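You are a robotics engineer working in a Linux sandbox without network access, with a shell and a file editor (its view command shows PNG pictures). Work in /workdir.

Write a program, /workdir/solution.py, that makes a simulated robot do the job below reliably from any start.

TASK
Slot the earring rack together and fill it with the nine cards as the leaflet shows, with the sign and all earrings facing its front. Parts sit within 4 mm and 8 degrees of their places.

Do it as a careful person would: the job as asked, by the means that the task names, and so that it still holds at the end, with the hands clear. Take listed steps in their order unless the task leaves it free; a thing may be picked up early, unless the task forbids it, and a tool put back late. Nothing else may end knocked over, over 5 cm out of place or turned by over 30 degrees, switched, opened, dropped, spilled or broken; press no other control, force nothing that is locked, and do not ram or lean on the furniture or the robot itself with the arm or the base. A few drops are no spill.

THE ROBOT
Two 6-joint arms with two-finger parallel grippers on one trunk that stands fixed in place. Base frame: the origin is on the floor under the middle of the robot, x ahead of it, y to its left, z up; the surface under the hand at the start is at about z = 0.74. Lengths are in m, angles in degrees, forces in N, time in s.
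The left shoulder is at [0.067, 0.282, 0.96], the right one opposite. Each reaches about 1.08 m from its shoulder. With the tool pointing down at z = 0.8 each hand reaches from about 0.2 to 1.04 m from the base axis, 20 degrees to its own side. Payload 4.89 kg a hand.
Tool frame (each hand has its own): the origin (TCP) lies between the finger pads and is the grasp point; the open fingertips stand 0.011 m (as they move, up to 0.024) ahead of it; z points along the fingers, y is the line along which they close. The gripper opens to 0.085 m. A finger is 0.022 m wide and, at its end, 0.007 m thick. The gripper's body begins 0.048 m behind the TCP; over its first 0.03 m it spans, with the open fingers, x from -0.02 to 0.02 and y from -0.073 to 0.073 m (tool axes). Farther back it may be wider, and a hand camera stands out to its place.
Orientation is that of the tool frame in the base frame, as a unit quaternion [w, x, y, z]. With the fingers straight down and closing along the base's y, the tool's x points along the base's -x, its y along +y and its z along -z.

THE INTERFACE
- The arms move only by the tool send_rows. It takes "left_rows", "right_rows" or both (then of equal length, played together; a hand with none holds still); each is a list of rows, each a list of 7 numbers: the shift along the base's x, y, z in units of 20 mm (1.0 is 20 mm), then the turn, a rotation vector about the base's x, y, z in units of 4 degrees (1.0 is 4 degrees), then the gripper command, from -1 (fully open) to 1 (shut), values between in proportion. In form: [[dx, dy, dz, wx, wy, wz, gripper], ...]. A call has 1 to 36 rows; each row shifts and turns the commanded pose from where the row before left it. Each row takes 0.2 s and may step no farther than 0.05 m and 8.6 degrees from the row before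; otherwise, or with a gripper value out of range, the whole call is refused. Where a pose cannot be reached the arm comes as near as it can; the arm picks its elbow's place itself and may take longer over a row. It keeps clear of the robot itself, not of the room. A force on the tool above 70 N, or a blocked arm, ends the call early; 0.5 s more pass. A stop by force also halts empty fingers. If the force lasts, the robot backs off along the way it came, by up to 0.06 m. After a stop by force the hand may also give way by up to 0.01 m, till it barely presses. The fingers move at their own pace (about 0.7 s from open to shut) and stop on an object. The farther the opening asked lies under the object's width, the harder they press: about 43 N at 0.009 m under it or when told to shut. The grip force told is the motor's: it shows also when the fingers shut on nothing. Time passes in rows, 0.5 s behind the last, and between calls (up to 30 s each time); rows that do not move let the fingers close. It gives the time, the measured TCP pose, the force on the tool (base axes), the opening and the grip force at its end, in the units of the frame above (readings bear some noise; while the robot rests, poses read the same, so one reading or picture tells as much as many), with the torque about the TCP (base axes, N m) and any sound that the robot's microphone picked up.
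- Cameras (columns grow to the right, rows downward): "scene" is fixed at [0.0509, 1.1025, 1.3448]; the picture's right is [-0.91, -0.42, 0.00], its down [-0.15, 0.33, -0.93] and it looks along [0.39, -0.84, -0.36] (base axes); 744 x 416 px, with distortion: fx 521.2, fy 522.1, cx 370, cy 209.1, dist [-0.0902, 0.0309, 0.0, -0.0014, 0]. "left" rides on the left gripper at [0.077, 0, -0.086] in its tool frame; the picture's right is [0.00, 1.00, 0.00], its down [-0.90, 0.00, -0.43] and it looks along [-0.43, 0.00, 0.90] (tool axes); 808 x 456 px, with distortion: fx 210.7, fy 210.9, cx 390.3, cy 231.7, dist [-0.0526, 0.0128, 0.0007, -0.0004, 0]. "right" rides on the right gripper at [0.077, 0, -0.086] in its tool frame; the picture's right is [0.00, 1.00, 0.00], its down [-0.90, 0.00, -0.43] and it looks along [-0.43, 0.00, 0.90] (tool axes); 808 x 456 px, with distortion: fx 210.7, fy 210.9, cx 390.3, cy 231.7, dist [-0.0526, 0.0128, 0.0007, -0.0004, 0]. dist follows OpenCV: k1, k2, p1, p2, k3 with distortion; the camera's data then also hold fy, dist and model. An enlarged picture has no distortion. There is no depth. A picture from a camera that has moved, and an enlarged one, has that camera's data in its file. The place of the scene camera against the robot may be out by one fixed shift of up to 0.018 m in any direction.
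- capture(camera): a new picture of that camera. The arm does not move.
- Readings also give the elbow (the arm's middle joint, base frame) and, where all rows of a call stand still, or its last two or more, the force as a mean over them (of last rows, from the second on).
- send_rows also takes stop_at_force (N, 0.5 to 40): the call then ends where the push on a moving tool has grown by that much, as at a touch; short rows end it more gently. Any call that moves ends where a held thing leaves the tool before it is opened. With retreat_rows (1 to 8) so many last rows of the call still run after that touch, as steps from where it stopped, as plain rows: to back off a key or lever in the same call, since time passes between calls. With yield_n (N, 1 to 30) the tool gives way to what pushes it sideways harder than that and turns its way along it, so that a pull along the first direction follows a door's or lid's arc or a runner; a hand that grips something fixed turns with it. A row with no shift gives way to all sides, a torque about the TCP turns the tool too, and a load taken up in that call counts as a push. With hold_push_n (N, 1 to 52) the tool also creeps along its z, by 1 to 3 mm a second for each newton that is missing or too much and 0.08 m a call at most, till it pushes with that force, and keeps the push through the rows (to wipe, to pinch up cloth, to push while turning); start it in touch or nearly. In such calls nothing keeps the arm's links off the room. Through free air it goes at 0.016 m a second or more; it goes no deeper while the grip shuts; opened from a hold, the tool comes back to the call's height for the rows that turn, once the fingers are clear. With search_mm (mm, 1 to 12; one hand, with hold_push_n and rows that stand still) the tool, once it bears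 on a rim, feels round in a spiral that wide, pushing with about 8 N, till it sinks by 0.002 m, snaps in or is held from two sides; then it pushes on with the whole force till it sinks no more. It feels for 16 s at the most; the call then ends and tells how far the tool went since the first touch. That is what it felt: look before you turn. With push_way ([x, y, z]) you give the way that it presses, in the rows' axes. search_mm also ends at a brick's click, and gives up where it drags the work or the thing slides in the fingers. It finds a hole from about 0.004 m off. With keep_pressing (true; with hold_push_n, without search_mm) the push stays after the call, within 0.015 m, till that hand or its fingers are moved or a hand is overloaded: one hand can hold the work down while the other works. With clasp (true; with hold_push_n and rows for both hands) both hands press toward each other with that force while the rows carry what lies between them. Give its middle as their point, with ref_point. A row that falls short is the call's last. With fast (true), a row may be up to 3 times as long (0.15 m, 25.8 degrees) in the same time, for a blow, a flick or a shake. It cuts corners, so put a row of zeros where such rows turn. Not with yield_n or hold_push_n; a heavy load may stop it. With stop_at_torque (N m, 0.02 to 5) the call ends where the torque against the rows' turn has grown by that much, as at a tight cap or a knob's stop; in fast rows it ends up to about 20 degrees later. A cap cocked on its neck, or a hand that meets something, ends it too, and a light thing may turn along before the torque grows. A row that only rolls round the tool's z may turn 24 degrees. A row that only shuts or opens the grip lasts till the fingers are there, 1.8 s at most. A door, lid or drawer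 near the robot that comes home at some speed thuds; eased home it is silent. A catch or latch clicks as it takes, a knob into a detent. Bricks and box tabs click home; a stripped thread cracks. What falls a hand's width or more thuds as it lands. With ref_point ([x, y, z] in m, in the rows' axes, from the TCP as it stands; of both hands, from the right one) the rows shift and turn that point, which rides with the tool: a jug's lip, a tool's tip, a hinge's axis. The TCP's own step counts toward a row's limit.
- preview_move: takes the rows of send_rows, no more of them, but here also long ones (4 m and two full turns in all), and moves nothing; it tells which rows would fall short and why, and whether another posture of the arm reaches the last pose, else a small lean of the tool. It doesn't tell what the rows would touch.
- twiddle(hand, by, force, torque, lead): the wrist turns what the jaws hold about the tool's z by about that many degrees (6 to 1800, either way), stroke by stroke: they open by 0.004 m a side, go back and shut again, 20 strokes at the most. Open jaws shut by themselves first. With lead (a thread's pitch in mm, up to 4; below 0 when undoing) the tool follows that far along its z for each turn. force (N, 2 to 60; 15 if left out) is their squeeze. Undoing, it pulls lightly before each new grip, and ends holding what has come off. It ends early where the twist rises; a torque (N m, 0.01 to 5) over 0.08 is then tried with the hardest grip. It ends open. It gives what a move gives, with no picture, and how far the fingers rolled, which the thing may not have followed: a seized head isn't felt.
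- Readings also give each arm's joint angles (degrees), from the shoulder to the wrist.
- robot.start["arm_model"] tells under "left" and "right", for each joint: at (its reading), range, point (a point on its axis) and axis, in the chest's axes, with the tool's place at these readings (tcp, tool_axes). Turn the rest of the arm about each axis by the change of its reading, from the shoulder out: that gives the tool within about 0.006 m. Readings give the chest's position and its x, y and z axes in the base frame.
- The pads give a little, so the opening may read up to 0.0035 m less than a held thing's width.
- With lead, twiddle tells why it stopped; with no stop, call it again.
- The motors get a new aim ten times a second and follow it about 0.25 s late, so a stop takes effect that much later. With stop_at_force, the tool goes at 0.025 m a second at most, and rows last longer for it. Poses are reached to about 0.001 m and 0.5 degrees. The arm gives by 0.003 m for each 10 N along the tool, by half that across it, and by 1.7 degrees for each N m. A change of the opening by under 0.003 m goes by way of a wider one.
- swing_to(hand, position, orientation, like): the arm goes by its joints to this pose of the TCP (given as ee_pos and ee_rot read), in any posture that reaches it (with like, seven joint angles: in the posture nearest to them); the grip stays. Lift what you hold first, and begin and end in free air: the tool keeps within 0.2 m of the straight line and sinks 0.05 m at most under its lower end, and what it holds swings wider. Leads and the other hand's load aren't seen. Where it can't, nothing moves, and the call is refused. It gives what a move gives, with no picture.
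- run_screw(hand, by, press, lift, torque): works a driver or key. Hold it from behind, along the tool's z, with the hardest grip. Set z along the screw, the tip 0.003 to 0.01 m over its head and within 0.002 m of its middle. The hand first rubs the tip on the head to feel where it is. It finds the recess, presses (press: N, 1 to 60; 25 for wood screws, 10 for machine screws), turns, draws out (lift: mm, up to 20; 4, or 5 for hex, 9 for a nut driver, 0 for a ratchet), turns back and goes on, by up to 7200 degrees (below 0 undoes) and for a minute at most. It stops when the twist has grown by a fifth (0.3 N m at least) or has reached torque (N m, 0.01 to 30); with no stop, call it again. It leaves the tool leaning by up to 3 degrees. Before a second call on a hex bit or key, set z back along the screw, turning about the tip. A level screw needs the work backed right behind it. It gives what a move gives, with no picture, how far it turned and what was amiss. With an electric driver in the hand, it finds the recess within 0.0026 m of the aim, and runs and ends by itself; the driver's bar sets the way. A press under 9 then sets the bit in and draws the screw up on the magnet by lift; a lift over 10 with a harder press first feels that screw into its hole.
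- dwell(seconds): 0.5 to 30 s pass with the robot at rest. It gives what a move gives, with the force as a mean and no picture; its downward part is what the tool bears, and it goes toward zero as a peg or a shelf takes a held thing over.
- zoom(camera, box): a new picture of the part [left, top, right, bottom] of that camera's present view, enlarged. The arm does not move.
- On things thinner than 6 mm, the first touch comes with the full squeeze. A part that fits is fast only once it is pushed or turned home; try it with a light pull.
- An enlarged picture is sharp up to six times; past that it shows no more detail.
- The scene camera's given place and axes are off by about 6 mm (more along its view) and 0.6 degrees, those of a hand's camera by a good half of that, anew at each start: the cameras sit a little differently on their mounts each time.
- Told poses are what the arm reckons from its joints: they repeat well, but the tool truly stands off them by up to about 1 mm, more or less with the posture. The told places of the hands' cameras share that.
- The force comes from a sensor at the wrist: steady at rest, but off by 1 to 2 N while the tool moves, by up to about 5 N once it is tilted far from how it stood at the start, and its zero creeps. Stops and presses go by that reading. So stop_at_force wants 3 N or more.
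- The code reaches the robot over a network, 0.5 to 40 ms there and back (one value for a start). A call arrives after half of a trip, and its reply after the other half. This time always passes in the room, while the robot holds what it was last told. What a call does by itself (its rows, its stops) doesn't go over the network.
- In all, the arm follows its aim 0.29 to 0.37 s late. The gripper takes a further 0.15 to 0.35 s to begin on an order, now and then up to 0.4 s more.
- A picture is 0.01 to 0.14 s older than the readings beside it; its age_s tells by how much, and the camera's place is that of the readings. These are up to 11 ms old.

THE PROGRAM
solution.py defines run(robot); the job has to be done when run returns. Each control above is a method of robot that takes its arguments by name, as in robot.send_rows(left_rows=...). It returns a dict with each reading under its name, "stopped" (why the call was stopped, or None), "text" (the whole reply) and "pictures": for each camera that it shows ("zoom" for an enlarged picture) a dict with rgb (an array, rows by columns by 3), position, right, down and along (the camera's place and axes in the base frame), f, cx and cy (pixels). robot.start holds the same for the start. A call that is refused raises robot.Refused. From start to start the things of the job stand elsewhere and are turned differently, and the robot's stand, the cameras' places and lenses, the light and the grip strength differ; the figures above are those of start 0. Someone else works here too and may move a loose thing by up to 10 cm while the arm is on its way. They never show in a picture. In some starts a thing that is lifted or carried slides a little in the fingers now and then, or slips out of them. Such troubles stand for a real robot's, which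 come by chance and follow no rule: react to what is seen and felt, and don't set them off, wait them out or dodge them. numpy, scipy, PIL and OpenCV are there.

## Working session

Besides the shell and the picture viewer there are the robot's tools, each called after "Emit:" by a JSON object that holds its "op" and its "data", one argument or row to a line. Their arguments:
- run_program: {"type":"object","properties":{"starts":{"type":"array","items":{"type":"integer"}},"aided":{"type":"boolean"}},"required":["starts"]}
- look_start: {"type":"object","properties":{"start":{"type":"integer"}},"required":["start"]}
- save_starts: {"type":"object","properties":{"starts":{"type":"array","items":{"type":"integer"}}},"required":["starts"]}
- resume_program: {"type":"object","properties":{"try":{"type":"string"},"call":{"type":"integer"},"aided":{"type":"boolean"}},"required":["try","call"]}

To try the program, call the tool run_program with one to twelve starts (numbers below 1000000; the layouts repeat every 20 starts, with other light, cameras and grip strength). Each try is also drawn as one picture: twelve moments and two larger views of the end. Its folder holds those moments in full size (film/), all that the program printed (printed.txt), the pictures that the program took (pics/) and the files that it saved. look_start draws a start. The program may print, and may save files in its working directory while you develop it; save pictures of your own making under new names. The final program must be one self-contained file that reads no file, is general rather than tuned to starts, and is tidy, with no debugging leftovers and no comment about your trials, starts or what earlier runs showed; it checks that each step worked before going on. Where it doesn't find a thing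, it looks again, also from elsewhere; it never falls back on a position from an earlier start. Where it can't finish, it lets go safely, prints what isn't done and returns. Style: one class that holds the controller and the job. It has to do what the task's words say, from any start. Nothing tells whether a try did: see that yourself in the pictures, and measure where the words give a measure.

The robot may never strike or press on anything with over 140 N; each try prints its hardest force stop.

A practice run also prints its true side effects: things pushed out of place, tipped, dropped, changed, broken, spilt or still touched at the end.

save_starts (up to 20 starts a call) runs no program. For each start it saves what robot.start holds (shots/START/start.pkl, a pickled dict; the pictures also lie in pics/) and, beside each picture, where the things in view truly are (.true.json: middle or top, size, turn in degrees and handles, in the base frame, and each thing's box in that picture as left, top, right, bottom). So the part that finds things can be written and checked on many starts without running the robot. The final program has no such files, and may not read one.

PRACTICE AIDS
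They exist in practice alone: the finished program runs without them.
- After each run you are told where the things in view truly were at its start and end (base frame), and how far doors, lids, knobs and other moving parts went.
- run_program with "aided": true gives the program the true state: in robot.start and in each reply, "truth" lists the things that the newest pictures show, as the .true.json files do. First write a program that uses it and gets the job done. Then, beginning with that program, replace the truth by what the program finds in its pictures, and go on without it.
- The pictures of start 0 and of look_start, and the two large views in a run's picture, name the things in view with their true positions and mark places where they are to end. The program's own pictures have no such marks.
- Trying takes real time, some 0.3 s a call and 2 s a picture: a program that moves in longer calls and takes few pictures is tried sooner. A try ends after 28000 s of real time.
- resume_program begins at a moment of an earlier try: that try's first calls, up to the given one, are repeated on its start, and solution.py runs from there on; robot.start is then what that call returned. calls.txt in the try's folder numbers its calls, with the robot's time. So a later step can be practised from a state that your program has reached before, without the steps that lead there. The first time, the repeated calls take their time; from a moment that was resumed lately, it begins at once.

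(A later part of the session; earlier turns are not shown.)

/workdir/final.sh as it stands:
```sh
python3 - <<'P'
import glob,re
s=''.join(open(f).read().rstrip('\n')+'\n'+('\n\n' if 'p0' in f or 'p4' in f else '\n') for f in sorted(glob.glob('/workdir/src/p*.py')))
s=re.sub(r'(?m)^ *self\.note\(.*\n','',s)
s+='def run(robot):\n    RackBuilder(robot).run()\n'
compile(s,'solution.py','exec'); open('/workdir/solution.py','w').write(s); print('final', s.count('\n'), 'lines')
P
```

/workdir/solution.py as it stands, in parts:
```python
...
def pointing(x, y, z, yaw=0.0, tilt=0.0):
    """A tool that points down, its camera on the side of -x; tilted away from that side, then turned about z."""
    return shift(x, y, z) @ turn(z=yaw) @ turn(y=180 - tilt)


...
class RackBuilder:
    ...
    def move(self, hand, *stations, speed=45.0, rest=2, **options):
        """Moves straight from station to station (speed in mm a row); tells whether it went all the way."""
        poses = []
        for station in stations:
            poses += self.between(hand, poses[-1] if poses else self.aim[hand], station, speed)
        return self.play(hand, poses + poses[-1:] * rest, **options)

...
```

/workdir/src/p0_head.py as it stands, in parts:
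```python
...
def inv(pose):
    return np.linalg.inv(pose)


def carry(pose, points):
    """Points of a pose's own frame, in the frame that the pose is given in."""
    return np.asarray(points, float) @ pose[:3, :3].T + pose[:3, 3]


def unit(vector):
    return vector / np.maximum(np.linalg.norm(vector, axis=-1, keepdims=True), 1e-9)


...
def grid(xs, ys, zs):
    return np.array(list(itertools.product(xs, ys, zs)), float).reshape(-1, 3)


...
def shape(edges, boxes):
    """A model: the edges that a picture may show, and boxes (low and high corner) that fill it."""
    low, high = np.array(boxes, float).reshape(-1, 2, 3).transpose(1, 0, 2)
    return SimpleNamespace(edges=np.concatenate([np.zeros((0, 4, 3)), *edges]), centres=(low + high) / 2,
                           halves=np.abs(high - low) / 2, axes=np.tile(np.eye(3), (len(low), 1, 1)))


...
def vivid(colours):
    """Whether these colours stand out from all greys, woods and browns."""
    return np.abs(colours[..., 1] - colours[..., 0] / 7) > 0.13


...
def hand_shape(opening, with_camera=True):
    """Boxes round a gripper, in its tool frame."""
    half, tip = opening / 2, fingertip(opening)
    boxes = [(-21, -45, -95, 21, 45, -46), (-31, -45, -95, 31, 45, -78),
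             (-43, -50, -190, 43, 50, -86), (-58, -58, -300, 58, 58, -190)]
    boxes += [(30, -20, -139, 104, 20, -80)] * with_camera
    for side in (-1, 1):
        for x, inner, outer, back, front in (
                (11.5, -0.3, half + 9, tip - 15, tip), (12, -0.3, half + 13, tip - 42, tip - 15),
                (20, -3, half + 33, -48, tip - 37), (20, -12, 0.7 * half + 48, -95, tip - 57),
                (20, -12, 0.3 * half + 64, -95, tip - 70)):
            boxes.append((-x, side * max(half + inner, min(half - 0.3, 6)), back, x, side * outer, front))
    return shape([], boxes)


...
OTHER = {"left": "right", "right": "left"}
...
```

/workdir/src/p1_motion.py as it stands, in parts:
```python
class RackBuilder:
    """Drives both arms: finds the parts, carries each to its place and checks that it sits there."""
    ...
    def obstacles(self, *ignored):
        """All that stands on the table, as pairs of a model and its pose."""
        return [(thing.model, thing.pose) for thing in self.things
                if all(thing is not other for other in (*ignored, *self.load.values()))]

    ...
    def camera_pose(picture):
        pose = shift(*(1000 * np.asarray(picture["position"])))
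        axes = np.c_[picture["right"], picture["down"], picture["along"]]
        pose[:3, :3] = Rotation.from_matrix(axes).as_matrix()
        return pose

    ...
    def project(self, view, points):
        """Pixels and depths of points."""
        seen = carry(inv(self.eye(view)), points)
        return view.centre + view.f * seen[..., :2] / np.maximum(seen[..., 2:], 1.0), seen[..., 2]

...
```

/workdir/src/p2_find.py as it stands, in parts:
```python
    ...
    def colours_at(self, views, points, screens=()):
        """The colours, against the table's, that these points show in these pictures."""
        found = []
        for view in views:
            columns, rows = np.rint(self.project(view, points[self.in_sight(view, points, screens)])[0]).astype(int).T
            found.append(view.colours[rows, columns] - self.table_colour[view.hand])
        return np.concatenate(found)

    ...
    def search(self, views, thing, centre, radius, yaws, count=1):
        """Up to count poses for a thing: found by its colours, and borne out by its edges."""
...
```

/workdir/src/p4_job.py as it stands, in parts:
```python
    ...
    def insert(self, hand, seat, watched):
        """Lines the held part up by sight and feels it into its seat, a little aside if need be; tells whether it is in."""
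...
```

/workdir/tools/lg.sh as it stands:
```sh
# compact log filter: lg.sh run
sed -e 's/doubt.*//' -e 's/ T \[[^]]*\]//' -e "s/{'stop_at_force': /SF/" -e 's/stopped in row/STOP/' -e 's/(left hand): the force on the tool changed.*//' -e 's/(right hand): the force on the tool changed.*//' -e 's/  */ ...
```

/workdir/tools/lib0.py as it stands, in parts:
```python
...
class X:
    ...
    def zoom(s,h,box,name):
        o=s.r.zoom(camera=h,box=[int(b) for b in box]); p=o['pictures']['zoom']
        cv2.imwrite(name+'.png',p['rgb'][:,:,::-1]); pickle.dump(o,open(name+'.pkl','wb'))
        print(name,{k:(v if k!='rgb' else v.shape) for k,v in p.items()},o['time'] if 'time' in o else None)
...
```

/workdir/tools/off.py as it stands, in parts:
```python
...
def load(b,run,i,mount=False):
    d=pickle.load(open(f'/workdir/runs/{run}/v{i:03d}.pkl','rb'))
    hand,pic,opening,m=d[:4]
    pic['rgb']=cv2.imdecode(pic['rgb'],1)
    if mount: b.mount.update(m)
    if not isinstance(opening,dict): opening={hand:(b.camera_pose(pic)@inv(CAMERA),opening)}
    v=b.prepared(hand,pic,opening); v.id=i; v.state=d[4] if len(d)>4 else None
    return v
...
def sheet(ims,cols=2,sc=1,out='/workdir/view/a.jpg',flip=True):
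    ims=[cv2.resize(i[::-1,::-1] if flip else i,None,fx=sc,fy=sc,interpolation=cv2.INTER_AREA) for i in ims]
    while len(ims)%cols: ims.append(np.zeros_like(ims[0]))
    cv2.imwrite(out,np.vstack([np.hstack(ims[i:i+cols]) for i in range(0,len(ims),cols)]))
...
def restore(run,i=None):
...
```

```bash
cd /workdir && cat > /tmp/t2.py <<'P'
import pickle,glob,sys,numpy as np
run=sys.argv[1]
last=None
for f in sorted(glob.glob(f'/workdir/runs/{run}/v*.pkl')):
    hand,pic,op,m,st=pickle.load(open(f,'rb'))
    T=st['truth'] or []
    if not st['things']: continue
    cur=[(np.round(np.array(t['centre'])*1000,0).astype(int).tolist(),t['yaw'],t['tilt']) for t in T if 'rack base' in t['name']]
    p=st['things'][0]['pose']; cur.append((np.round(p[:3,3]).tolist(),round(np.degrees(np.arctan2(p[1,0],p[0,0])))))
    if cur!=last: print(f[-7:-4],hand,cur)
    last=cur
P
python3 /tmp/t2.py 031_start311 | tail -42; sh tools/lg.sh 031_start311 | awk '/^\[266 /{f=1} f{print} /^\[332 /{exit}' | grep -E "play|NUDGE|SETB|TEXT" | cut -c1-200
```

```text
007 left [([567, -29, 749], 23.0, 0), ([568.0, -30.0, 746.0], 23)]
019 right [([567, -29, 749], 23.0, 0), ([568.0, -31.0, 746.0], 23)]
023 left [([567, -29, 749], 23.0, 0), ([568.0, -30.0, 746.0], 23)]
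032 left [([567, -29, 749], 23.0, 0), ([568.0, -31.0, 746.0], 23)]
047 right [([567, -29, 749], 23.0, 0), ([568.0, -30.0, 746.0], 23)]
056 right [([567, -29, 749], 23.0, 0), ([569.0, -32.0, 746.0], 23)]
058 right [([567, -29, 749], 23.0, 0), ([569.0, -31.0, 746.0], 23)]
063 right [([567, -29, 749], 23.0, 0), ([568.0, -31.0, 747.0], 23)]
064 left [([567, -29, 749], 23.0, 0), ([568.0, -31.0, 746.0], 23)]
068 right [([567, -29, 749], 23.0, 0), ([568.0, -31.0, 747.0], 23)]
073 left [([567, -29, 749], 23.0, 0), ([568.0, -30.0, 746.0], 23)]
074 right [([567, -29, 749], 23.0, 0), ([568.0, -31.0, 747.0], 23)]
078 left [([567, -29, 749], 23.0, 0), ([568.0, -30.0, 746.0], 23)]
079 right [([567, -29, 749], 23.0, 0), ([567.0, -30.0, 746.0], 23)]
087 left [([567, -29, 749], 23.0, 0), ([568.0, -30.0, 746.0], 23)]
092 left [([563, -29, 749], 24.0, 0), ([568.0, -30.0, 746.0], 23)]
097 left [([563, -29, 749], 24.0, 0), ([564.0, -30.0, 746.0], 24)]
107 left [([585, -16, 749], 17.0, 0), ([564.0, -30.0, 745.0], 24)]
112 left [([615, -9, 749], 9.0, 0), ([585.0, -17.0, 746.0], 17)]
117 left [([615, -9, 749], 9.0, 0), ([616.0, -10.0, 746.0], 9)]
122 left [([615, -9, 749], 9.0, 0), ([616.0, -10.0, 746.0], 10)]
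127 left [([615, -9, 749], 9.0, 0), ([616.0, -10.0, 746.0], 9)]
[266 t768] NUDGE left [528.39 72.03 741.8 ] [-31.88 -8.54 0. ] z [0. -0. -1.] y [0.97 0.26 0. ]
[269 t804] play l 10 SF4} err [1.07 0.58 0.68 0.48 0.06 0.09] F [0.9 0.8 0.1] w0.0/32.3 
[270 t806] play l 7 SF5} err [1.13 1.29 1.38 0.41 -0.03 0.09] F [1.1 0.5 0. ] w0.0/32.3 
[281 t834] NUDGE left [505.44 65. 741.8 ] [-60.85 -16.31 0. ] z [0. -0. -1.] y [0.97 0.26 0. ]
[284 t865] play l 5 SF10} err [1.03 1.3 1.12 0.28 0.36 -0.53] F [1.4 1.2 0.1] w0.0/32.3 
[285 t868] play l 10 SF4} err [1.19 1.47 1. 0.46 0.22 -0.07] F [0.6 1.3 -0.4] w0.0/32.3 
[286 t871] play l 12 SF5} err [0.92 19.74 1.19 0.62 0.24 -0.07] F [0.8 0.6 0. ] w0.0/32.3 STOP 10 
[288 t876] play l 4 SF10} err [0.32 -0.74 -0.2 -0.16 -0.02 0. ] F [1. 1. -0.3] w0.0/32.3 
[298 t898] NUDGE left [440.07 78.76 741.8 ] [-16.5 -28.58 0. ] z [0. -0. -1.] y [0.5 0.87 0. ]
[301 t932] play l 11 SF4} err [0.38 0.69 -0.17 -0.11 0.03 0.04] F [1. 1.1 -0.2] w0.0/32.3 
[302 t934] play l 7 SF5} err [1.14 0. -0.17 -0.11 0.03 0.04] F [1.4 0.7 0.2] w0.0/32.3 
[313 t958] NUDGE right [404.55 -43.99 743.96] [0. 33. 0.] z [0. -0.31 -0.95] y [0. 0.95 -0.31]
[316 t992] play r 5 SF10} err [0.33 -16.85 -53.92 -0.17 -0.17 0.38] F [0.1 0.5 0.8] w0.0/0.0 STOP 1 
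[316 t992] SETBACK the right hand was held up
[316 t992] NUDGE right [404.55 -43.99 743.96] [0. 63. 0.] z [0. -0.31 -0.95] y [0. 0.95 -0.31]
[317 t994] play r 1 SF10} err [-0. 0. 0. 0.11 -0. -0. ] F [-0.2 0.2 1.5] w0.0/0.0 
[319 t998] play r 5 SF10} err [-0.77 -17.52 -54.02 -0.05 -0.42 0.3 ] F [-0.4 0.5 -0.5] w0.0/0.0 STOP 1 
[319 t998] SETBACK the right hand was held up
[319 t998] NUDGE right [404.55 -43.99 743.96] [0. 63. 0.] z [0. -0.31 -0.95] y [0. 0.95 -0.31]
[320 t1000] play r 1 SF10} err [0.89 -0.73 -0.61 -0. 0.48 -0.66] F [0.1 1.7 2.1] w0.0/0.0 
[322 t1003] play r 5 SF10} err [0.43 -17.36 -54.18 -0.05 -0.05 -0.34] F [-0.8 1.1 0.4] w0.0/0.0 STOP 1 
[322 t1003] SETBACK the right hand was held up
[322 t1003] NUDGE right [404.55 -43.99 743.96] [0. 63. 0.] z [0. -0.31 -0.95] y [0. 0.95 -0.31]
[323 t1006] play r 1 SF10} err [0.7 -0.84 -0.67 0.11 0.55 -0.2 ] F [-0.4 1.6 0.9] w0.0/0.0 
[325 t1009] play r 5 SF10} err [0.23 -17.92 -54.63 -0.05 0.47 0.04] F [0.2 0.5 1.3] w0.0/0.0 STOP 1 
[325 t1009] SETBACK the right hand was held up
[325 t1009] NUDGE right [404.55 -43.99 743.96] [0. 63. 0.] z [0. -0.31 -0.95] y [0. 0.95 -0.31]
[326 t1011] play r 1 SF10} err [0.5 -0.53 -0.35 0.24 0.1 -0.13] F [0. 0.8 -0.5] w0.0/0.0 
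[328 t1015] play r 5 SF10} err [0.03 -17.51 -54.34 -0.28 -0.19 0.26] F [-0.8 1. 0.8] w0.0/0.0 STOP 1 
[328 t1015] SETBACK the right hand was held up
[328 t1015] NUDGE right [391.18 -33.31 741.8 ] [16.31 60.85 0. ] z [0. -0. -1.] y [0.26 0.97 0. ]
[329 t1017] play r 1 SF10} err [0.7 -0.76 -0.08 0.34 0.36 -0.64] F [-0.8 0.1 0.9] w0.0/0.0 
[331 t1024] play r 10 SF4} err [0.04 -0.17 -1.66 0.35 0.07 -0.46] F [-0.8 -0.1 3.3] w0.0/0.0 
[332 t1025] play r 12 SF5} err [-0. -57.5 -2.28 0.08 -0.24 -0.35] F [-1.2 1.4 2.3] w0.0/0.0 STOP 4 
```

```bash
cd /workdir && cat > /tmp/o.py <<'P'
import sys; sys.path.insert(0,'/workdir/tools')
from off import *
import itertools
# find views in which the other hand is seen from its side (along its y) and wide
out=[]
for f in sorted(glob.glob('/workdir/runs/031_*/v*.pkl')+glob.glob('/workdir/runs/028_*/v*.pkl')):
    hand,pic,op,m,st=pickle.load(open(f,'rb'))
    o=op[OTHER[hand]][0]
    eye=RackBuilder.camera_pose(pic)
    P=carry(inv(eye)@o,grid((-70,70),[0],(-40,-170)))
    if (P[:,2]<60).any(): continue
    u=P[:,:2]/P[:,2:]*pic['f']+[pic['cx'],pic['cy']]
    if (u<0).any() or (u>[808,456]).any(): continue
    d=unit(carry(inv(o),eye[:3,3])-[0,0,-100])
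    out.append((round(abs(d[1]),2),round(d[0],2),round(float(np.ptp(u,axis=0).max())),f))
out.sort(reverse=True)
for x in out[:25]: print(x)
pickle.dump(out,open('/tmp/out.pkl','wb'))
P
python3 /tmp/o.py
```

```text
(np.float64(0.96), np.float64(0.04), 134, '/workdir/runs/031_start302/v038.pkl')
(np.float64(0.96), np.float64(0.04), 121, '/workdir/runs/031_start311/v043.pkl')
(np.float64(0.96), np.float64(-0.03), 121, '/workdir/runs/031_start307/v028.pkl')
(np.float64(0.96), np.float64(-0.04), 121, '/workdir/runs/031_start319/v033.pkl')
(np.float64(0.96), np.float64(-0.04), 120, '/workdir/runs/031_start307/v042.pkl')
(np.float64(0.95), np.float64(0.04), 131, '/workdir/runs/031_start303/v038.pkl')
(np.float64(0.88), np.float64(0.0), 269, '/workdir/runs/031_start311/v045.pkl')
(np.float64(0.88), np.float64(-0.0), 261, '/workdir/runs/031_start319/v035.pkl')
(np.float64(0.84), np.float64(0.11), 293, '/workdir/runs/031_start307/v030.pkl')
(np.float64(0.84), np.float64(-0.09), 308, '/workdir/runs/031_start302/v040.pkl')
(np.float64(0.72), np.float64(0.23), 133, '/workdir/runs/031_start301/v117.pkl')
(np.float64(0.67), np.float64(0.37), 290, '/workdir/runs/031_start311/v024.pkl')
(np.float64(0.66), np.float64(0.39), 292, '/workdir/runs/028_start106/v024.pkl')
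(np.float64(0.66), np.float64(0.37), 292, '/workdir/runs/028_start206/v024.pkl')
(np.float64(0.64), np.float64(0.53), 272, '/workdir/runs/028_start204/v029.pkl')
(np.float64(0.64), np.float64(0.3), 302, '/workdir/runs/028_start210/v026.pkl')
(np.float64(0.62), np.float64(0.42), 294, '/workdir/runs/028_start218/v024.pkl')
(np.float64(0.62), np.float64(0.42), 292, '/workdir/runs/031_start316/v024.pkl')
(np.float64(0.62), np.float64(0.41), 290, '/workdir/runs/028_start210/v024.pkl')
(np.float64(0.45), np.float64(0.66), 286, '/workdir/runs/031_start312/v029.pkl')
(np.float64(0.45), np.float64(0.4), 305, '/workdir/runs/028_start210/v031.pkl')
(np.float64(0.45), np.float64(0.32), 306, '/workdir/runs/028_start210/v033.pkl')
(np.float64(0.4), np.float64(0.55), 301, '/workdir/runs/028_start205/v024.pkl')
(np.float64(0.35), np.float64(0.56), 305, '/workdir/runs/031_start313/v029.pkl')
(np.float64(0.17), np.float64(0.6), 307, '/workdir/runs/031_start319/v043.pkl')
```

```bash
cd /workdir && cat > /tmp/o.py <<'P'
import sys; sys.path.insert(0,'/workdir/tools')
from off import *
ims=[]
for run,i in (('031_start311',45),('031_start319',35),('031_start307',30),('031_start302',40)):
    b,v=restore(run,i)
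    o,w=v.tools[OTHER[v.hand]]
    im=cv2.resize(v.rgb[:,:,::-1],None,fx=3,fy=3,interpolation=cv2.INTER_CUBIC)
    im=(255*(im/255.)**0.6).astype(np.uint8)
    h=hand_shape(w)
    for c,hf in zip(h.centres[:5],h.halves[:5]):
        P=carry(o,c+hf*np.array([[-1,0,-1],[1,0,-1],[1,0,1],[-1,0,1]]))
        u=b.project(v,P)[0]*3+1
        cv2.polylines(im,[np.int32(u)],True,(0,255,0),1,cv2.LINE_AA)
    c=b.project(v,carry(o,[[0,0,-100]]))[0][0]*3
    x0=int(np.clip(c[0]-500,0,im.shape[1]-1000)); y0=int(np.clip(c[1]-400,0,im.shape[0]-800))
    ims.append(im[y0:y0+800,x0:x0+1000])
sheet(ims,2,0.8)
P
python3 /tmp/o.py
```

```text
Traceback (most recent call last):
  File "/tmp/o.py", line 6, in <module>
    o,w=v.tools[OTHER[v.hand]]
    ^^^
ValueError: too many values to unpack (expected 2)
```

View /workdir/view/a.jpg

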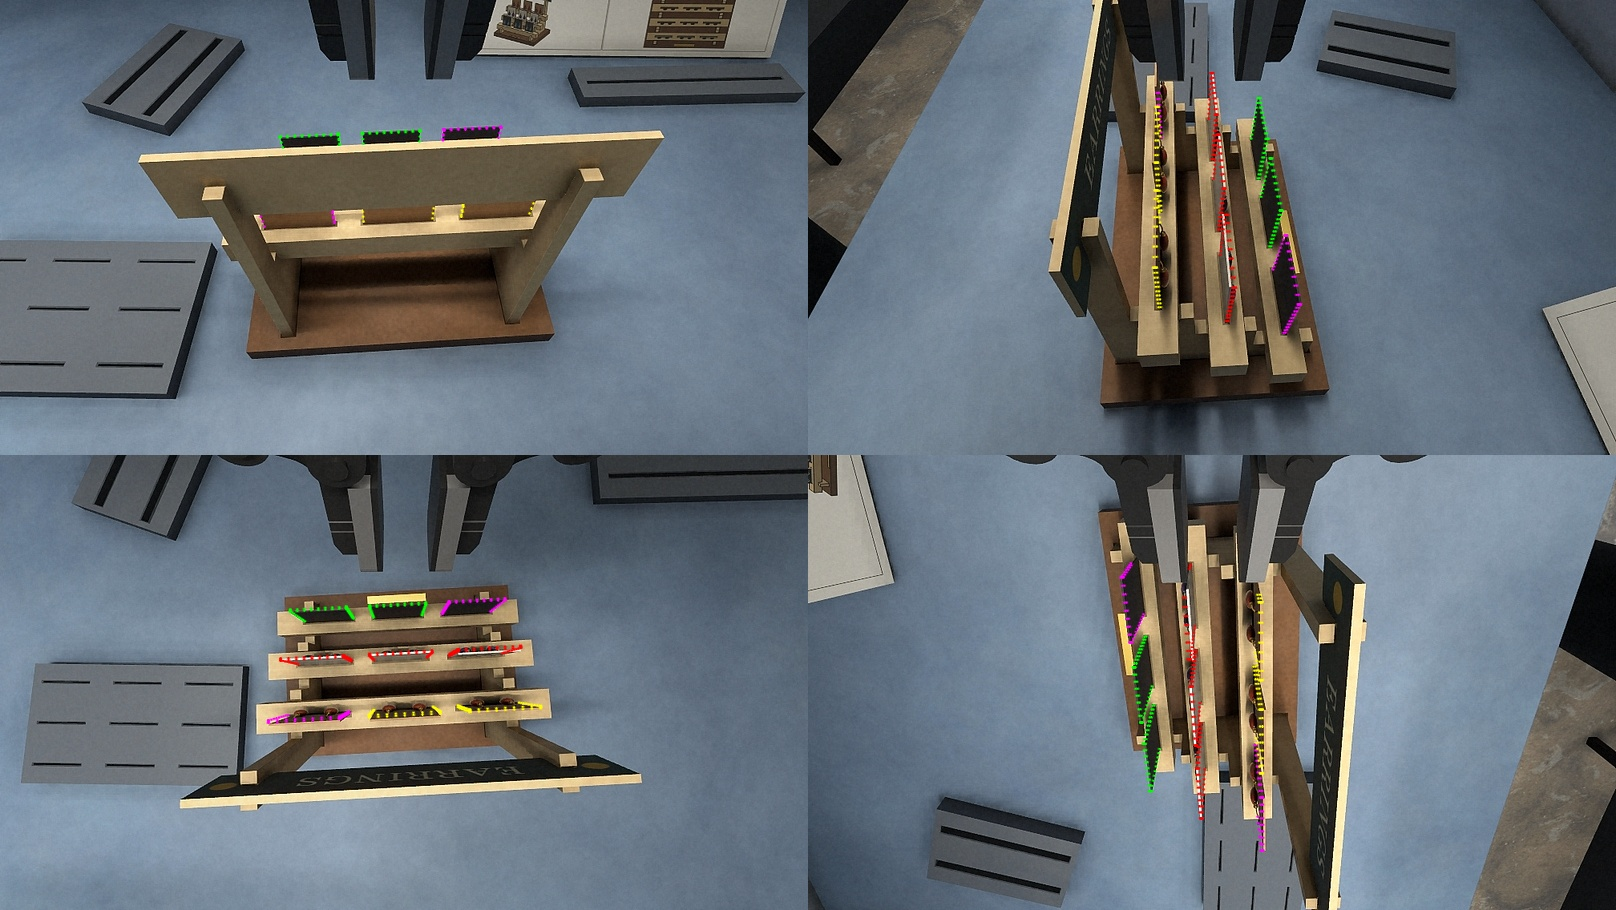

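```bash
cd /workdir && sed -i 's/o,w=v.tools\[OTHER\[v.hand\]\]/o,w=v.tools[OTHER[v.hand]],9/' /tmp/o.py && python3 /tmp/o.py && echo ok; sed -n 272,308p src/p1_motion.py
```

```text
ok
    def prepared(self, hand, picture, hands):
        """A view: a picture with its slopes, its colours, its camera's pose and the hands that may hide things in it."""
        smooth = cv2.GaussianBlur(np.sqrt(picture["rgb"].astype(np.float32) + 8), (0, 0), 0.8)
        slopes = [cv2.Sobel(smooth, cv2.CV_32F, *order, scale=0.125) for order in ((1, 0), (0, 1))]
        red, green, blue = np.log(cv2.GaussianBlur(picture["rgb"].astype(np.float32), (0, 0), 0.7) + 6).transpose(2, 0, 1)
        told = self.camera_pose(picture)
        outlines = joined([(hand_shape(opening, side != hand), tool) for side, (tool, opening) in hands.items()]
                          + [(self.arm_shape(OTHER[hand], hands[OTHER[hand]][0]), shift())])
        outlines.halves += [0.7, 0, 1.5]
        return SimpleNamespace(hand=hand, rgb=picture["rgb"], slopes=slopes, f=picture["f"], told=told, hands=outlines,
                               tools={side: tool for side, (tool, _) in hands.items()},
                               colours=np.dstack([red - blue, green - (red + blue) / 2, green]),
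                               centre=np.array([picture["cx"], picture["cy"]]),
                               grain=max(float(np.median(np.linalg.norm(slopes[0], axis=2))), 0.015))

    def eye(self, view):
        """The calibrated pose of a view's camera."""
        return view.told @ self.mount[view.hand]

    def project(self, view, points):
        """Pixels and depths of points."""
        seen = carry(inv(self.eye(view)), points)
        return view.centre + view.f * seen[..., :2] / np.maximum(seen[..., 2:], 1.0), seen[..., 2]

    def free_run(self, view, points, screens):
        """The share of the way from the camera to each point at which a hand or a screen (model, pose) is met."""
        eye, boxes = self.eye(view)[:3, 3], joined([(view.hands, shift()), *screens])
        eyes = np.einsum("bkl,bl->bk", boxes.axes, eye - boxes.centres)
        rays = ((points - eye) @ boxes.axes.reshape(-1, 3).T).reshape(-1, len(eyes), 3) + 1e-9
        first, second = (0.1 - boxes.halves - eyes) / rays, (boxes.halves - 0.1 - eyes) / rays
        enter, leave = np.minimum(first, second).max(axis=2), np.maximum(first, second).min(axis=2)
        return np.where((enter < leave) & (leave > 0), enter, np.inf).min(axis=1)

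    def in_sight(self, view, points, screens=()):
        """Which points lie in the picture with neither a hand nor one of the screens before them."""
        pixels, depths = self.project(view, points)
        clear = (depths > 20) & np.all((pixels > 4) & (pixels < np.array(view.rgb.shape[1::-1]) - 5), axis=1)
```

View /workdir/view/a.jpg

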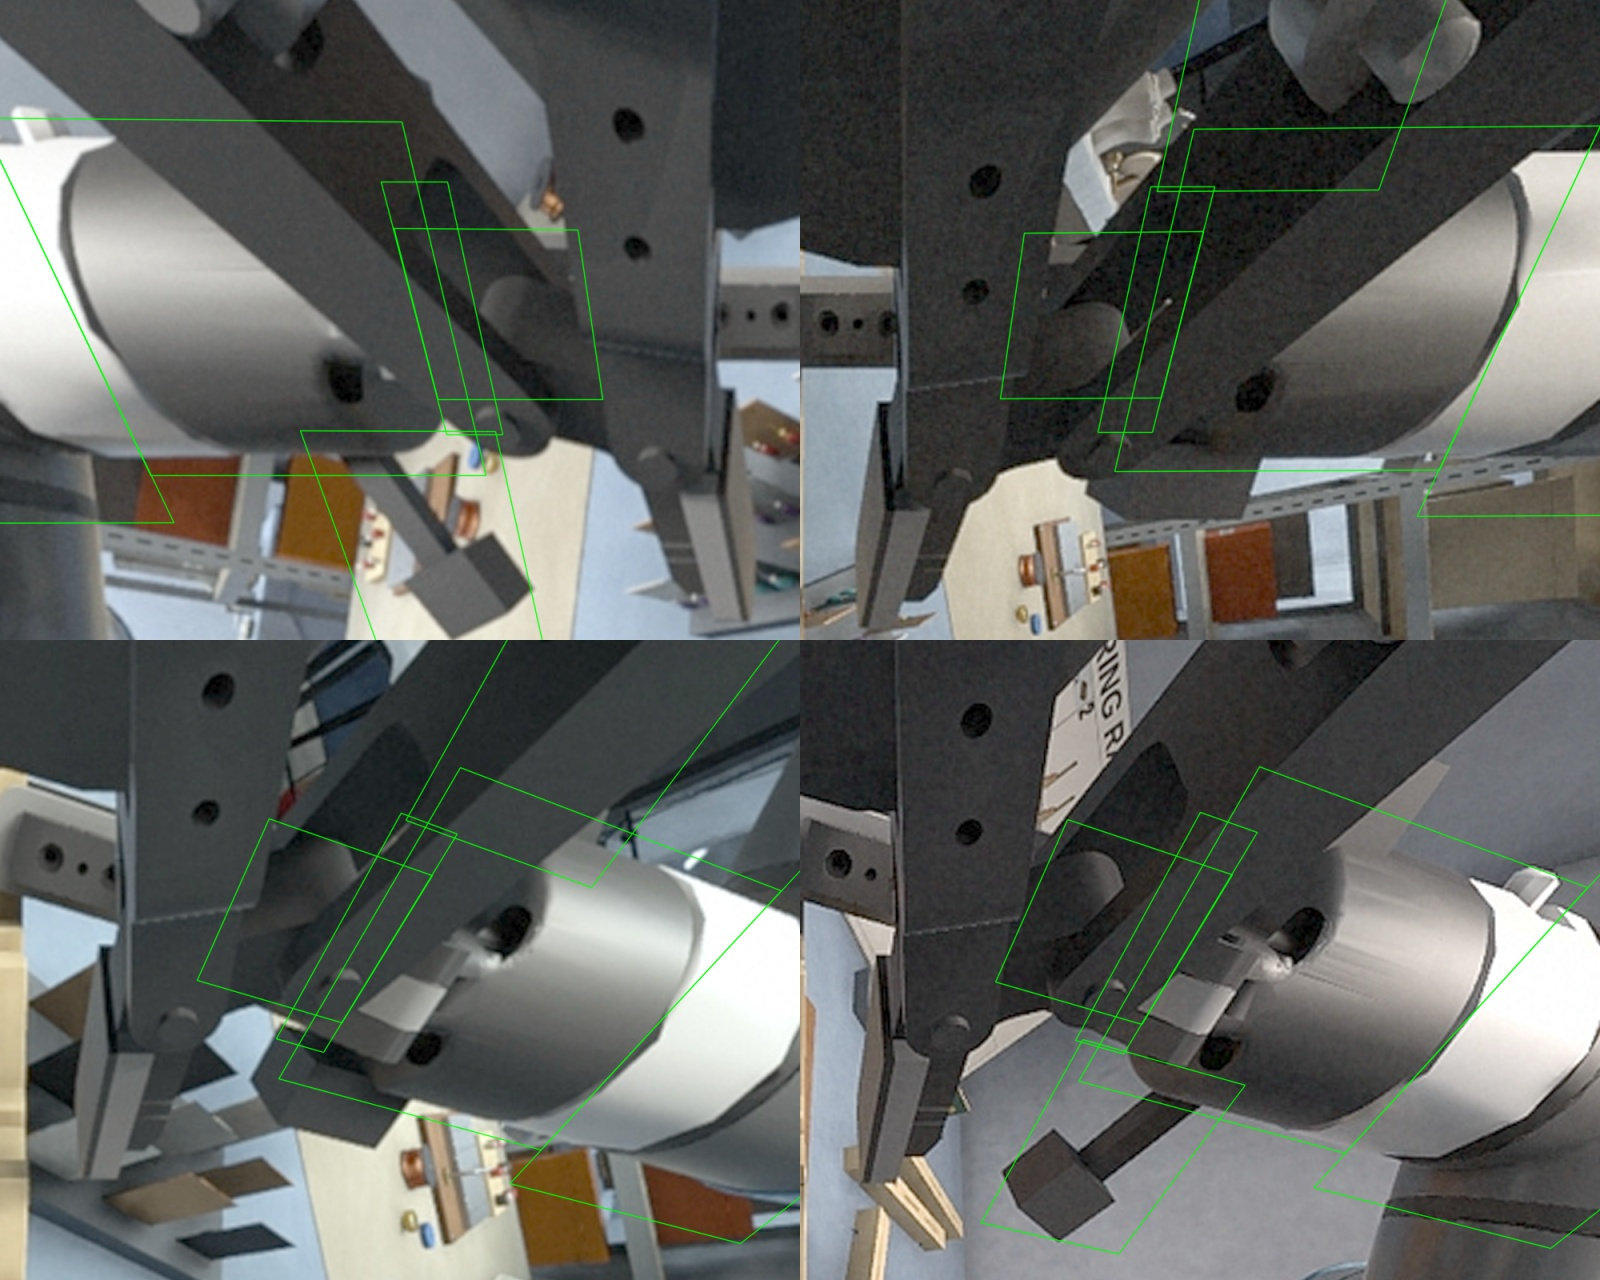

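```bash
cd /workdir && cat src/p*.py > solution.py && cat >> solution.py <<'P'

def run(robot):
    import pickle
    b = RackBuilder(robot); out = []
    scene = robot.start["pictures"]["scene"]
    eye = b.camera_pose(scene)
    for yaw, tilt in ((35.6, 0), (125.6, 0), (80, 0), (125.6, -50), (-54.4, 0)):
        b.jaws["left"] = 9
        b.move("left", pointing(560, 380, 1100, yaw, tilt), rest=4)
        tool = b.tool("left")
        p = carry(inv(eye) @ tool, [0, 0, -100]); u = p[:2] / p[2] * scene["f"] + [scene["cx"], scene["cy"]]
        box = [int(u[0] - 150), int(u[1] - 84), int(u[0] + 150), int(u[1] + 84)]
        out.append((tool, robot.zoom(camera="scene", box=box)["pictures"]["zoom"]))
    pickle.dump(out, open("hand.pkl", "wb"))
P
```

```text
(no output)
```

Emit:
{"op": "run_program", "data": {
  "starts": [0],
  "aided": true
}}

```text
start 0: the program ran to its end; ended at 25 s after 11 calls; force stops 0; side effects: none; picture: runs/032_start0/film.png
truly, at the start (base frame, m): rack base middle [0.669, -0.023, 0.749], turned -114.0 degrees; stepped side panel middle [0.8, 0.275, 0.846], turned -100.0 degrees; stepped side panel middle [0.791, 0.221, 0.846], turned -100.0 degrees; slotted rail middle [0.442, -0.158, 0.751], turned 54.0 degrees; black earring card middle [0.562, 0.263, 0.779], turned -93.0 degrees; black earring card middle [0.598, 0.189, 0.779], turned -93.0 degrees; black earring card middle [0.646, 0.331, 0.779], turned -93.0 degrees; slotted rail middle [0.608, -0.337, 0.751], turned -70.0 degrees; white earring card middle [0.566, 0.335, 0.779], turned -93.0 degrees; white earring card middle [0.602, 0.261, 0.779], turned -93.0 degrees; white earring card middle [0.638, 0.187, 0.779], turned -93.0 degrees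; slotted rail middle [0.719, -0.344, 0.751], turned -92.0 degrees; brown earring card middle [0.558, 0.191, 0.779], turned -93.0 degrees; brown earring card middle [0.606, 0.333, 0.779], turned -93.0 degrees; brown earring card middle [0.642, 0.259, 0.779], turned -93.0 degrees; green sign middle [0.808, -0.374, 0.769], turned -87.0 degrees
truly, at the end (base frame, m): rack base middle [0.669, -0.023, 0.749], turned -114.0 degrees; stepped side panel middle [0.8, 0.275, 0.846], turned -100.0 degrees; stepped side panel middle [0.791, 0.221, 0.846], turned -100.0 degrees; slotted rail middle [0.442, -0.158, 0.751], turned 54.0 degrees; black earring card middle [0.562, 0.263, 0.779], turned -93.0 degrees; black earring card middle [0.598, 0.189, 0.779], turned -93.0 degrees; black earring card middle [0.646, 0.331, 0.779], turned -93.0 degrees; slotted rail middle [0.608, -0.337, 0.751], turned -70.0 degrees; white earring card middle [0.566, 0.335, 0.779], turned -93.0 degrees; white earring card middle [0.602, 0.261, 0.779], turned -93.0 degrees; white earring card middle [0.638, 0.187, 0.779], turned -93.0 degrees; slotted rail middle [0.719, -0.344, 0.751], turned -92.0 degrees; brown earring card middle [0.558, 0.191, 0.779], turned -93.0 degrees; brown earring card middle [0.606, 0.333, 0.779], turned -93.0 degrees; brown earring card middle [0.642, 0.259, 0.779], turned -93.0 degrees; green sign middle [0.808, -0.374, 0.769], turned -87.0 degrees
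```

```bash
cd /workdir && sh final.sh && cat > /tmp/o.py <<'P'
import sys; sys.path.insert(0,'/workdir/tools')
from off import *
out=pickle.load(open('/workdir/runs/032_start0/hand.pkl','rb'))
ims=[]
for tool,pic in out[:4]:
    eye=RackBuilder.camera_pose(pic)
    im=(255*(pic['rgb'][:,:,::-1]/255.)**0.55).astype(np.uint8); im=cv2.resize(im,None,fx=2,fy=2,interpolation=cv2.INTER_CUBIC)
    def pr(P):
        p=carry(inv(eye)@tool,P); return (p[:,:2]/p[:,2:]*pic['f']+[pic['cx'],pic['cy']])*2+.5
    d=np.abs(unit(carry(inv(tool),eye[:3,3])))
    for a in range(-100,101,20):
        for z in range(20,-221,-20):
            u=pr([[a,0,z] if d[1]>d[0] else [0,a,z]])[0]
            cv2.circle(im,(int(u[0]),int(u[1])),3 if a==0 or z%100==0 else 2,(0,0,255) if a==0 or z%100==0 else (0,255,0),-1)
    c=pr([[0,0,-100]])[0]; x0=int(c[0]-400); ims.append(im[60:780,x0:x0+800])
sheet(ims,2,1,flip=False)
P
python3 /tmp/o.py
```

```text
final 1812 lines
```

View /workdir/view/a.jpg

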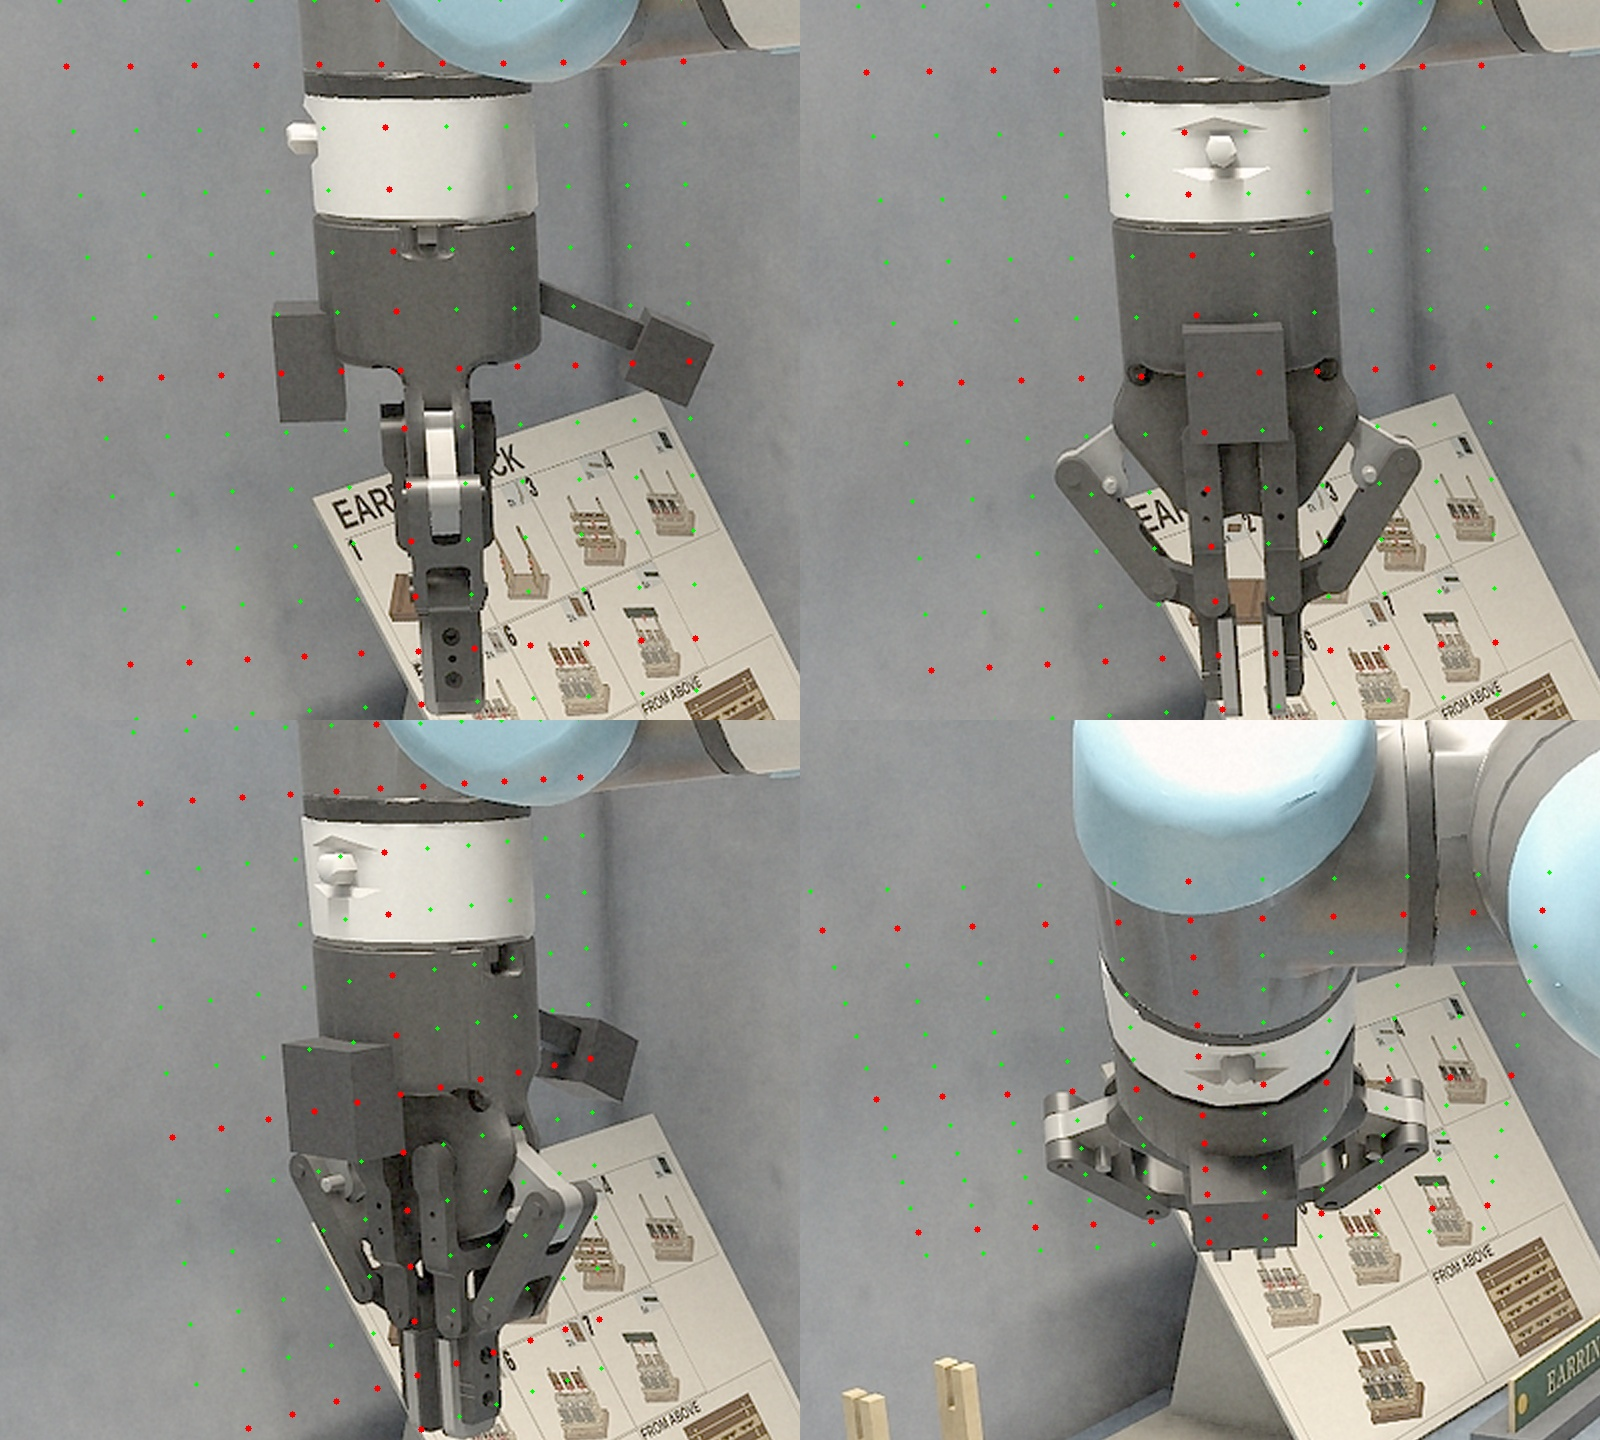

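```bash
cd /workdir && cp -r src src_bak_031 && python3 - <<'P'
s=open('src/p0_head.py').read()
s=s.replace("""    boxes = [(-21, -45, -95, 21, 45, -46), (-31, -45, -95, 31, 45, -78),
             (-43, -50, -190, 43, 50, -86), (-58, -58, -300, 58, 58, -190)]""","""    boxes = [(-21, -45, -95, 21, 45, -46), (-31, -45, -95, 31, 45, -78), (-55, -17, -185, -29, 17, -79),
             (-43, -50, -190, 43, 50, -86), (-58, -58, -300, 58, 58, -190)]""")
open('src/p0_head.py','w').write(s)
P
ls tools exp; cat > /tmp/o.py <<'P'
import sys; sys.path.insert(0,'/workdir/tools')
from off import *
rows=[]
runs=sorted(glob.glob('/workdir/runs/02[678]_*')+glob.glob('/workdir/runs/031_*'))
for r in runs:
    run=r.split('/')[-1]; n=len(glob.glob(r+'/v*.pkl'))
    try: b,v=restore(run,n)
    except Exception as e: print(run,e); continue
    if len(b.things)<5: continue
    s=next(t for t in b.things if t.kind=='sign')
    if s.seat is None or 'start301' in run: continue
    for i in range(n-8,n+1):
        bb,v=restore(run,i); s=next(t for t in bb.things if t.kind=='sign')
        pose=s.pose
        for h,p in bb.load.items():
            if p is s: pose=v.tools[h]@s.held
        for side,y in (('front',-2.2),('back',2.2)):
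            c=bb.colours_at([v],carry(pose,grid(range(-72,73,8),[y],(12,36,40))),[(s.model,pose),*bb.obstacles(s)])
            inc=abs(unit(carry(inv(pose),bb.eye(v)[:3,3])-[0,0,23])[1])
            if len(c)>10: rows.append((side,run,i,inc,np.median(c,axis=0),vivid(c).mean(),c))
pickle.dump(rows,open('/tmp/sign.pkl','wb'))
for side in ('front','back'):
    R=[r for r in rows if r[0]==side and r[3]>0.15]; M=np.array([r[4] for r in R])
    print(side,len(R)); print(np.percentile(np.c_[M,M[:,0]-2*M[:,1],[r[5] for r in R]],[0,1,5,25,50,75,95,99,100],axis=0))
P
timeout 560 python3 /tmp/o.py
```

```text
exp:
buckle.py
one.py
scoop.py
seesaw.py

tools:
cases.py
drops.py
ev.sh
first.py
hunts.py
leaf.py
lg.sh
lib0.py
lint.py
mk_rest.py
mk_resume.py
mont.py
off.py
ov.py
overview.py
raw.py
reach.py
rect.py
rest.pkl
t2.py
t8.py
t_106.py
t_arm.py
t_cal.py
t_cal2.py
t_catch.py
t_col.py
t_crop.py
t_dbg.py
t_dim.py
t_drop.py
t_edge.py
t_face.py
t_find.py
t_front.py
t_hold.py
t_hunt.py
t_hunt2.py
t_last.py
t_leaf.py
t_len.py
t_len2.py
t_mask.py
t_moved.py
t_plan.py
t_push.py
t_quart.py
t_resc.py
t_rest.py
t_room.py
t_sup.py
t_sup2.py
t_tint.py
t_tip.py
t_tray.py
t_wall.py
t_way.py
th.py
front 144
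[[-0.13  0.05 -1.56 -0.63  0.  ]
 [-0.13  0.05 -1.56 -0.63  0.  ]
 [-0.1   0.07 -1.5  -0.6   0.  ]
 [-0.03  0.13 -1.38 -0.5   0.16]
 [ 0.06  0.19 -1.23 -0.33  0.97]
 [ 0.2   0.23 -1.09 -0.09  1.  ]
 [ 0.36  0.26 -0.88  0.23  1.  ]
 [ 0.42  0.27 -0.84  0.28  1.  ]
 [ 0.45  0.27 -0.72  0.33  1.  ]]
back 124
[[ 0.49  0.05 -1.03  0.34  0.  ]
 [ 0.5   0.05 -0.98  0.34  0.  ]
 [ 0.52  0.06 -0.78  0.38  0.  ]
 [ 0.56  0.06 -0.57  0.43  0.  ]
 [ 0.59  0.07 -0.4   0.45  0.  ]
 [ 0.61  0.07 -0.25  0.48  0.  ]
 [ 0.65  0.08 -0.09  0.51  0.  ]
 [ 0.68  0.09 -0.04  0.52  0.  ]
 [ 0.68  0.09 -0.03  0.53  0.  ]]
```

```bash
cd /workdir && cat > /tmp/o.py <<'P'
import sys; sys.path.insert(0,'/workdir/tools')
from off import *
rows=pickle.load(open('/tmp/sign.pkl','rb'))
runs=sorted(glob.glob('/workdir/runs/02[678]_*')+glob.glob('/workdir/runs/031_*'))
# holder views: the ones fitted in face_view
for r in runs:
    run=r.split('/')[-1]
    log=open(r+'/log.txt').read()
    m=re.search(r'PICK panel',log)
    if not m: continue
    ids=[int(x) for x in re.findall(r'v \[(\d+)\]',log[:m.start()])]
    last=max(ids); b2,_=restore(run,last+1); s2=next(t for t in b2.things if t.kind=='sign')
    for i in range(last-3,last):
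        v=load(b2,run,i,True)
        for side,y in (('front',-2.2),('back',2.2)):
            c=b2.colours_at([v],carry(s2.pose,grid(range(-72,73,8),[y],(14,36,40))),[(s2.model,s2.pose),*b2.obstacles(s2)])
            inc=abs(unit(carry(inv(s2.pose),b2.eye(v)[:3,3])-[0,0,23])[1])
            if len(c)>30: rows.append((side,run,-i,inc,np.median(c,axis=0),vivid(c).mean(),c))
pickle.dump(rows,open('/tmp/sign2.pkl','wb'))
for side in ('front','back'):
    R=[r for r in rows if r[0]==side and r[3]>0.15 and r[2]<0]; M=np.array([r[4] for r in R])
    print(side,len(R)); print(np.percentile(np.c_[M,M[:,0]-2*M[:,1],[r[5] for r in R]],[0,5,25,50,75,95,100],axis=0))
F=np.array([r[4] for r in rows if r[0]=='front' and r[3]>0.15]); B=np.array([r[4] for r in rows if r[0]=='back' and r[3]>0.15])
for a in (0,1,2,3):
  for k in (0,0.1,0.2,0.3,0.5):
    f,bk=F@[1,-a,k],B@[1,-a,k]; print(a,k,round(f.max(),2),round(bk.min(),2),round((bk.min()-f.max())/np.hypot(1,k),2))
P
timeout 560 python3 /tmp/o.py
```

```text
front 45
[[-0.08  0.2  -1.32 -0.57  0.98]
 [-0.06  0.21 -1.28 -0.56  0.99]
 [-0.04  0.22 -1.22 -0.51  1.  ]
 [-0.01  0.23 -1.19 -0.47  1.  ]
 [ 0.    0.24 -1.12 -0.45  1.  ]
 [ 0.02  0.25 -1.07 -0.42  1.  ]
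 [ 0.02  0.26 -1.01 -0.39  1.  ]]
back 0Traceback (most recent call last):
  File "/tmp/o.py", line 22, in <module>
    print(side,len(R)); print(np.percentile(np.c_[M,M[:,0]-2*M[:,1],[r[5] for r in R]],[0,5,25,50,75,95,100],axis=0))
                                                    ~^^^^^
IndexError: too many indices for array: array is 1-dimensional, but 2 were indexed
```

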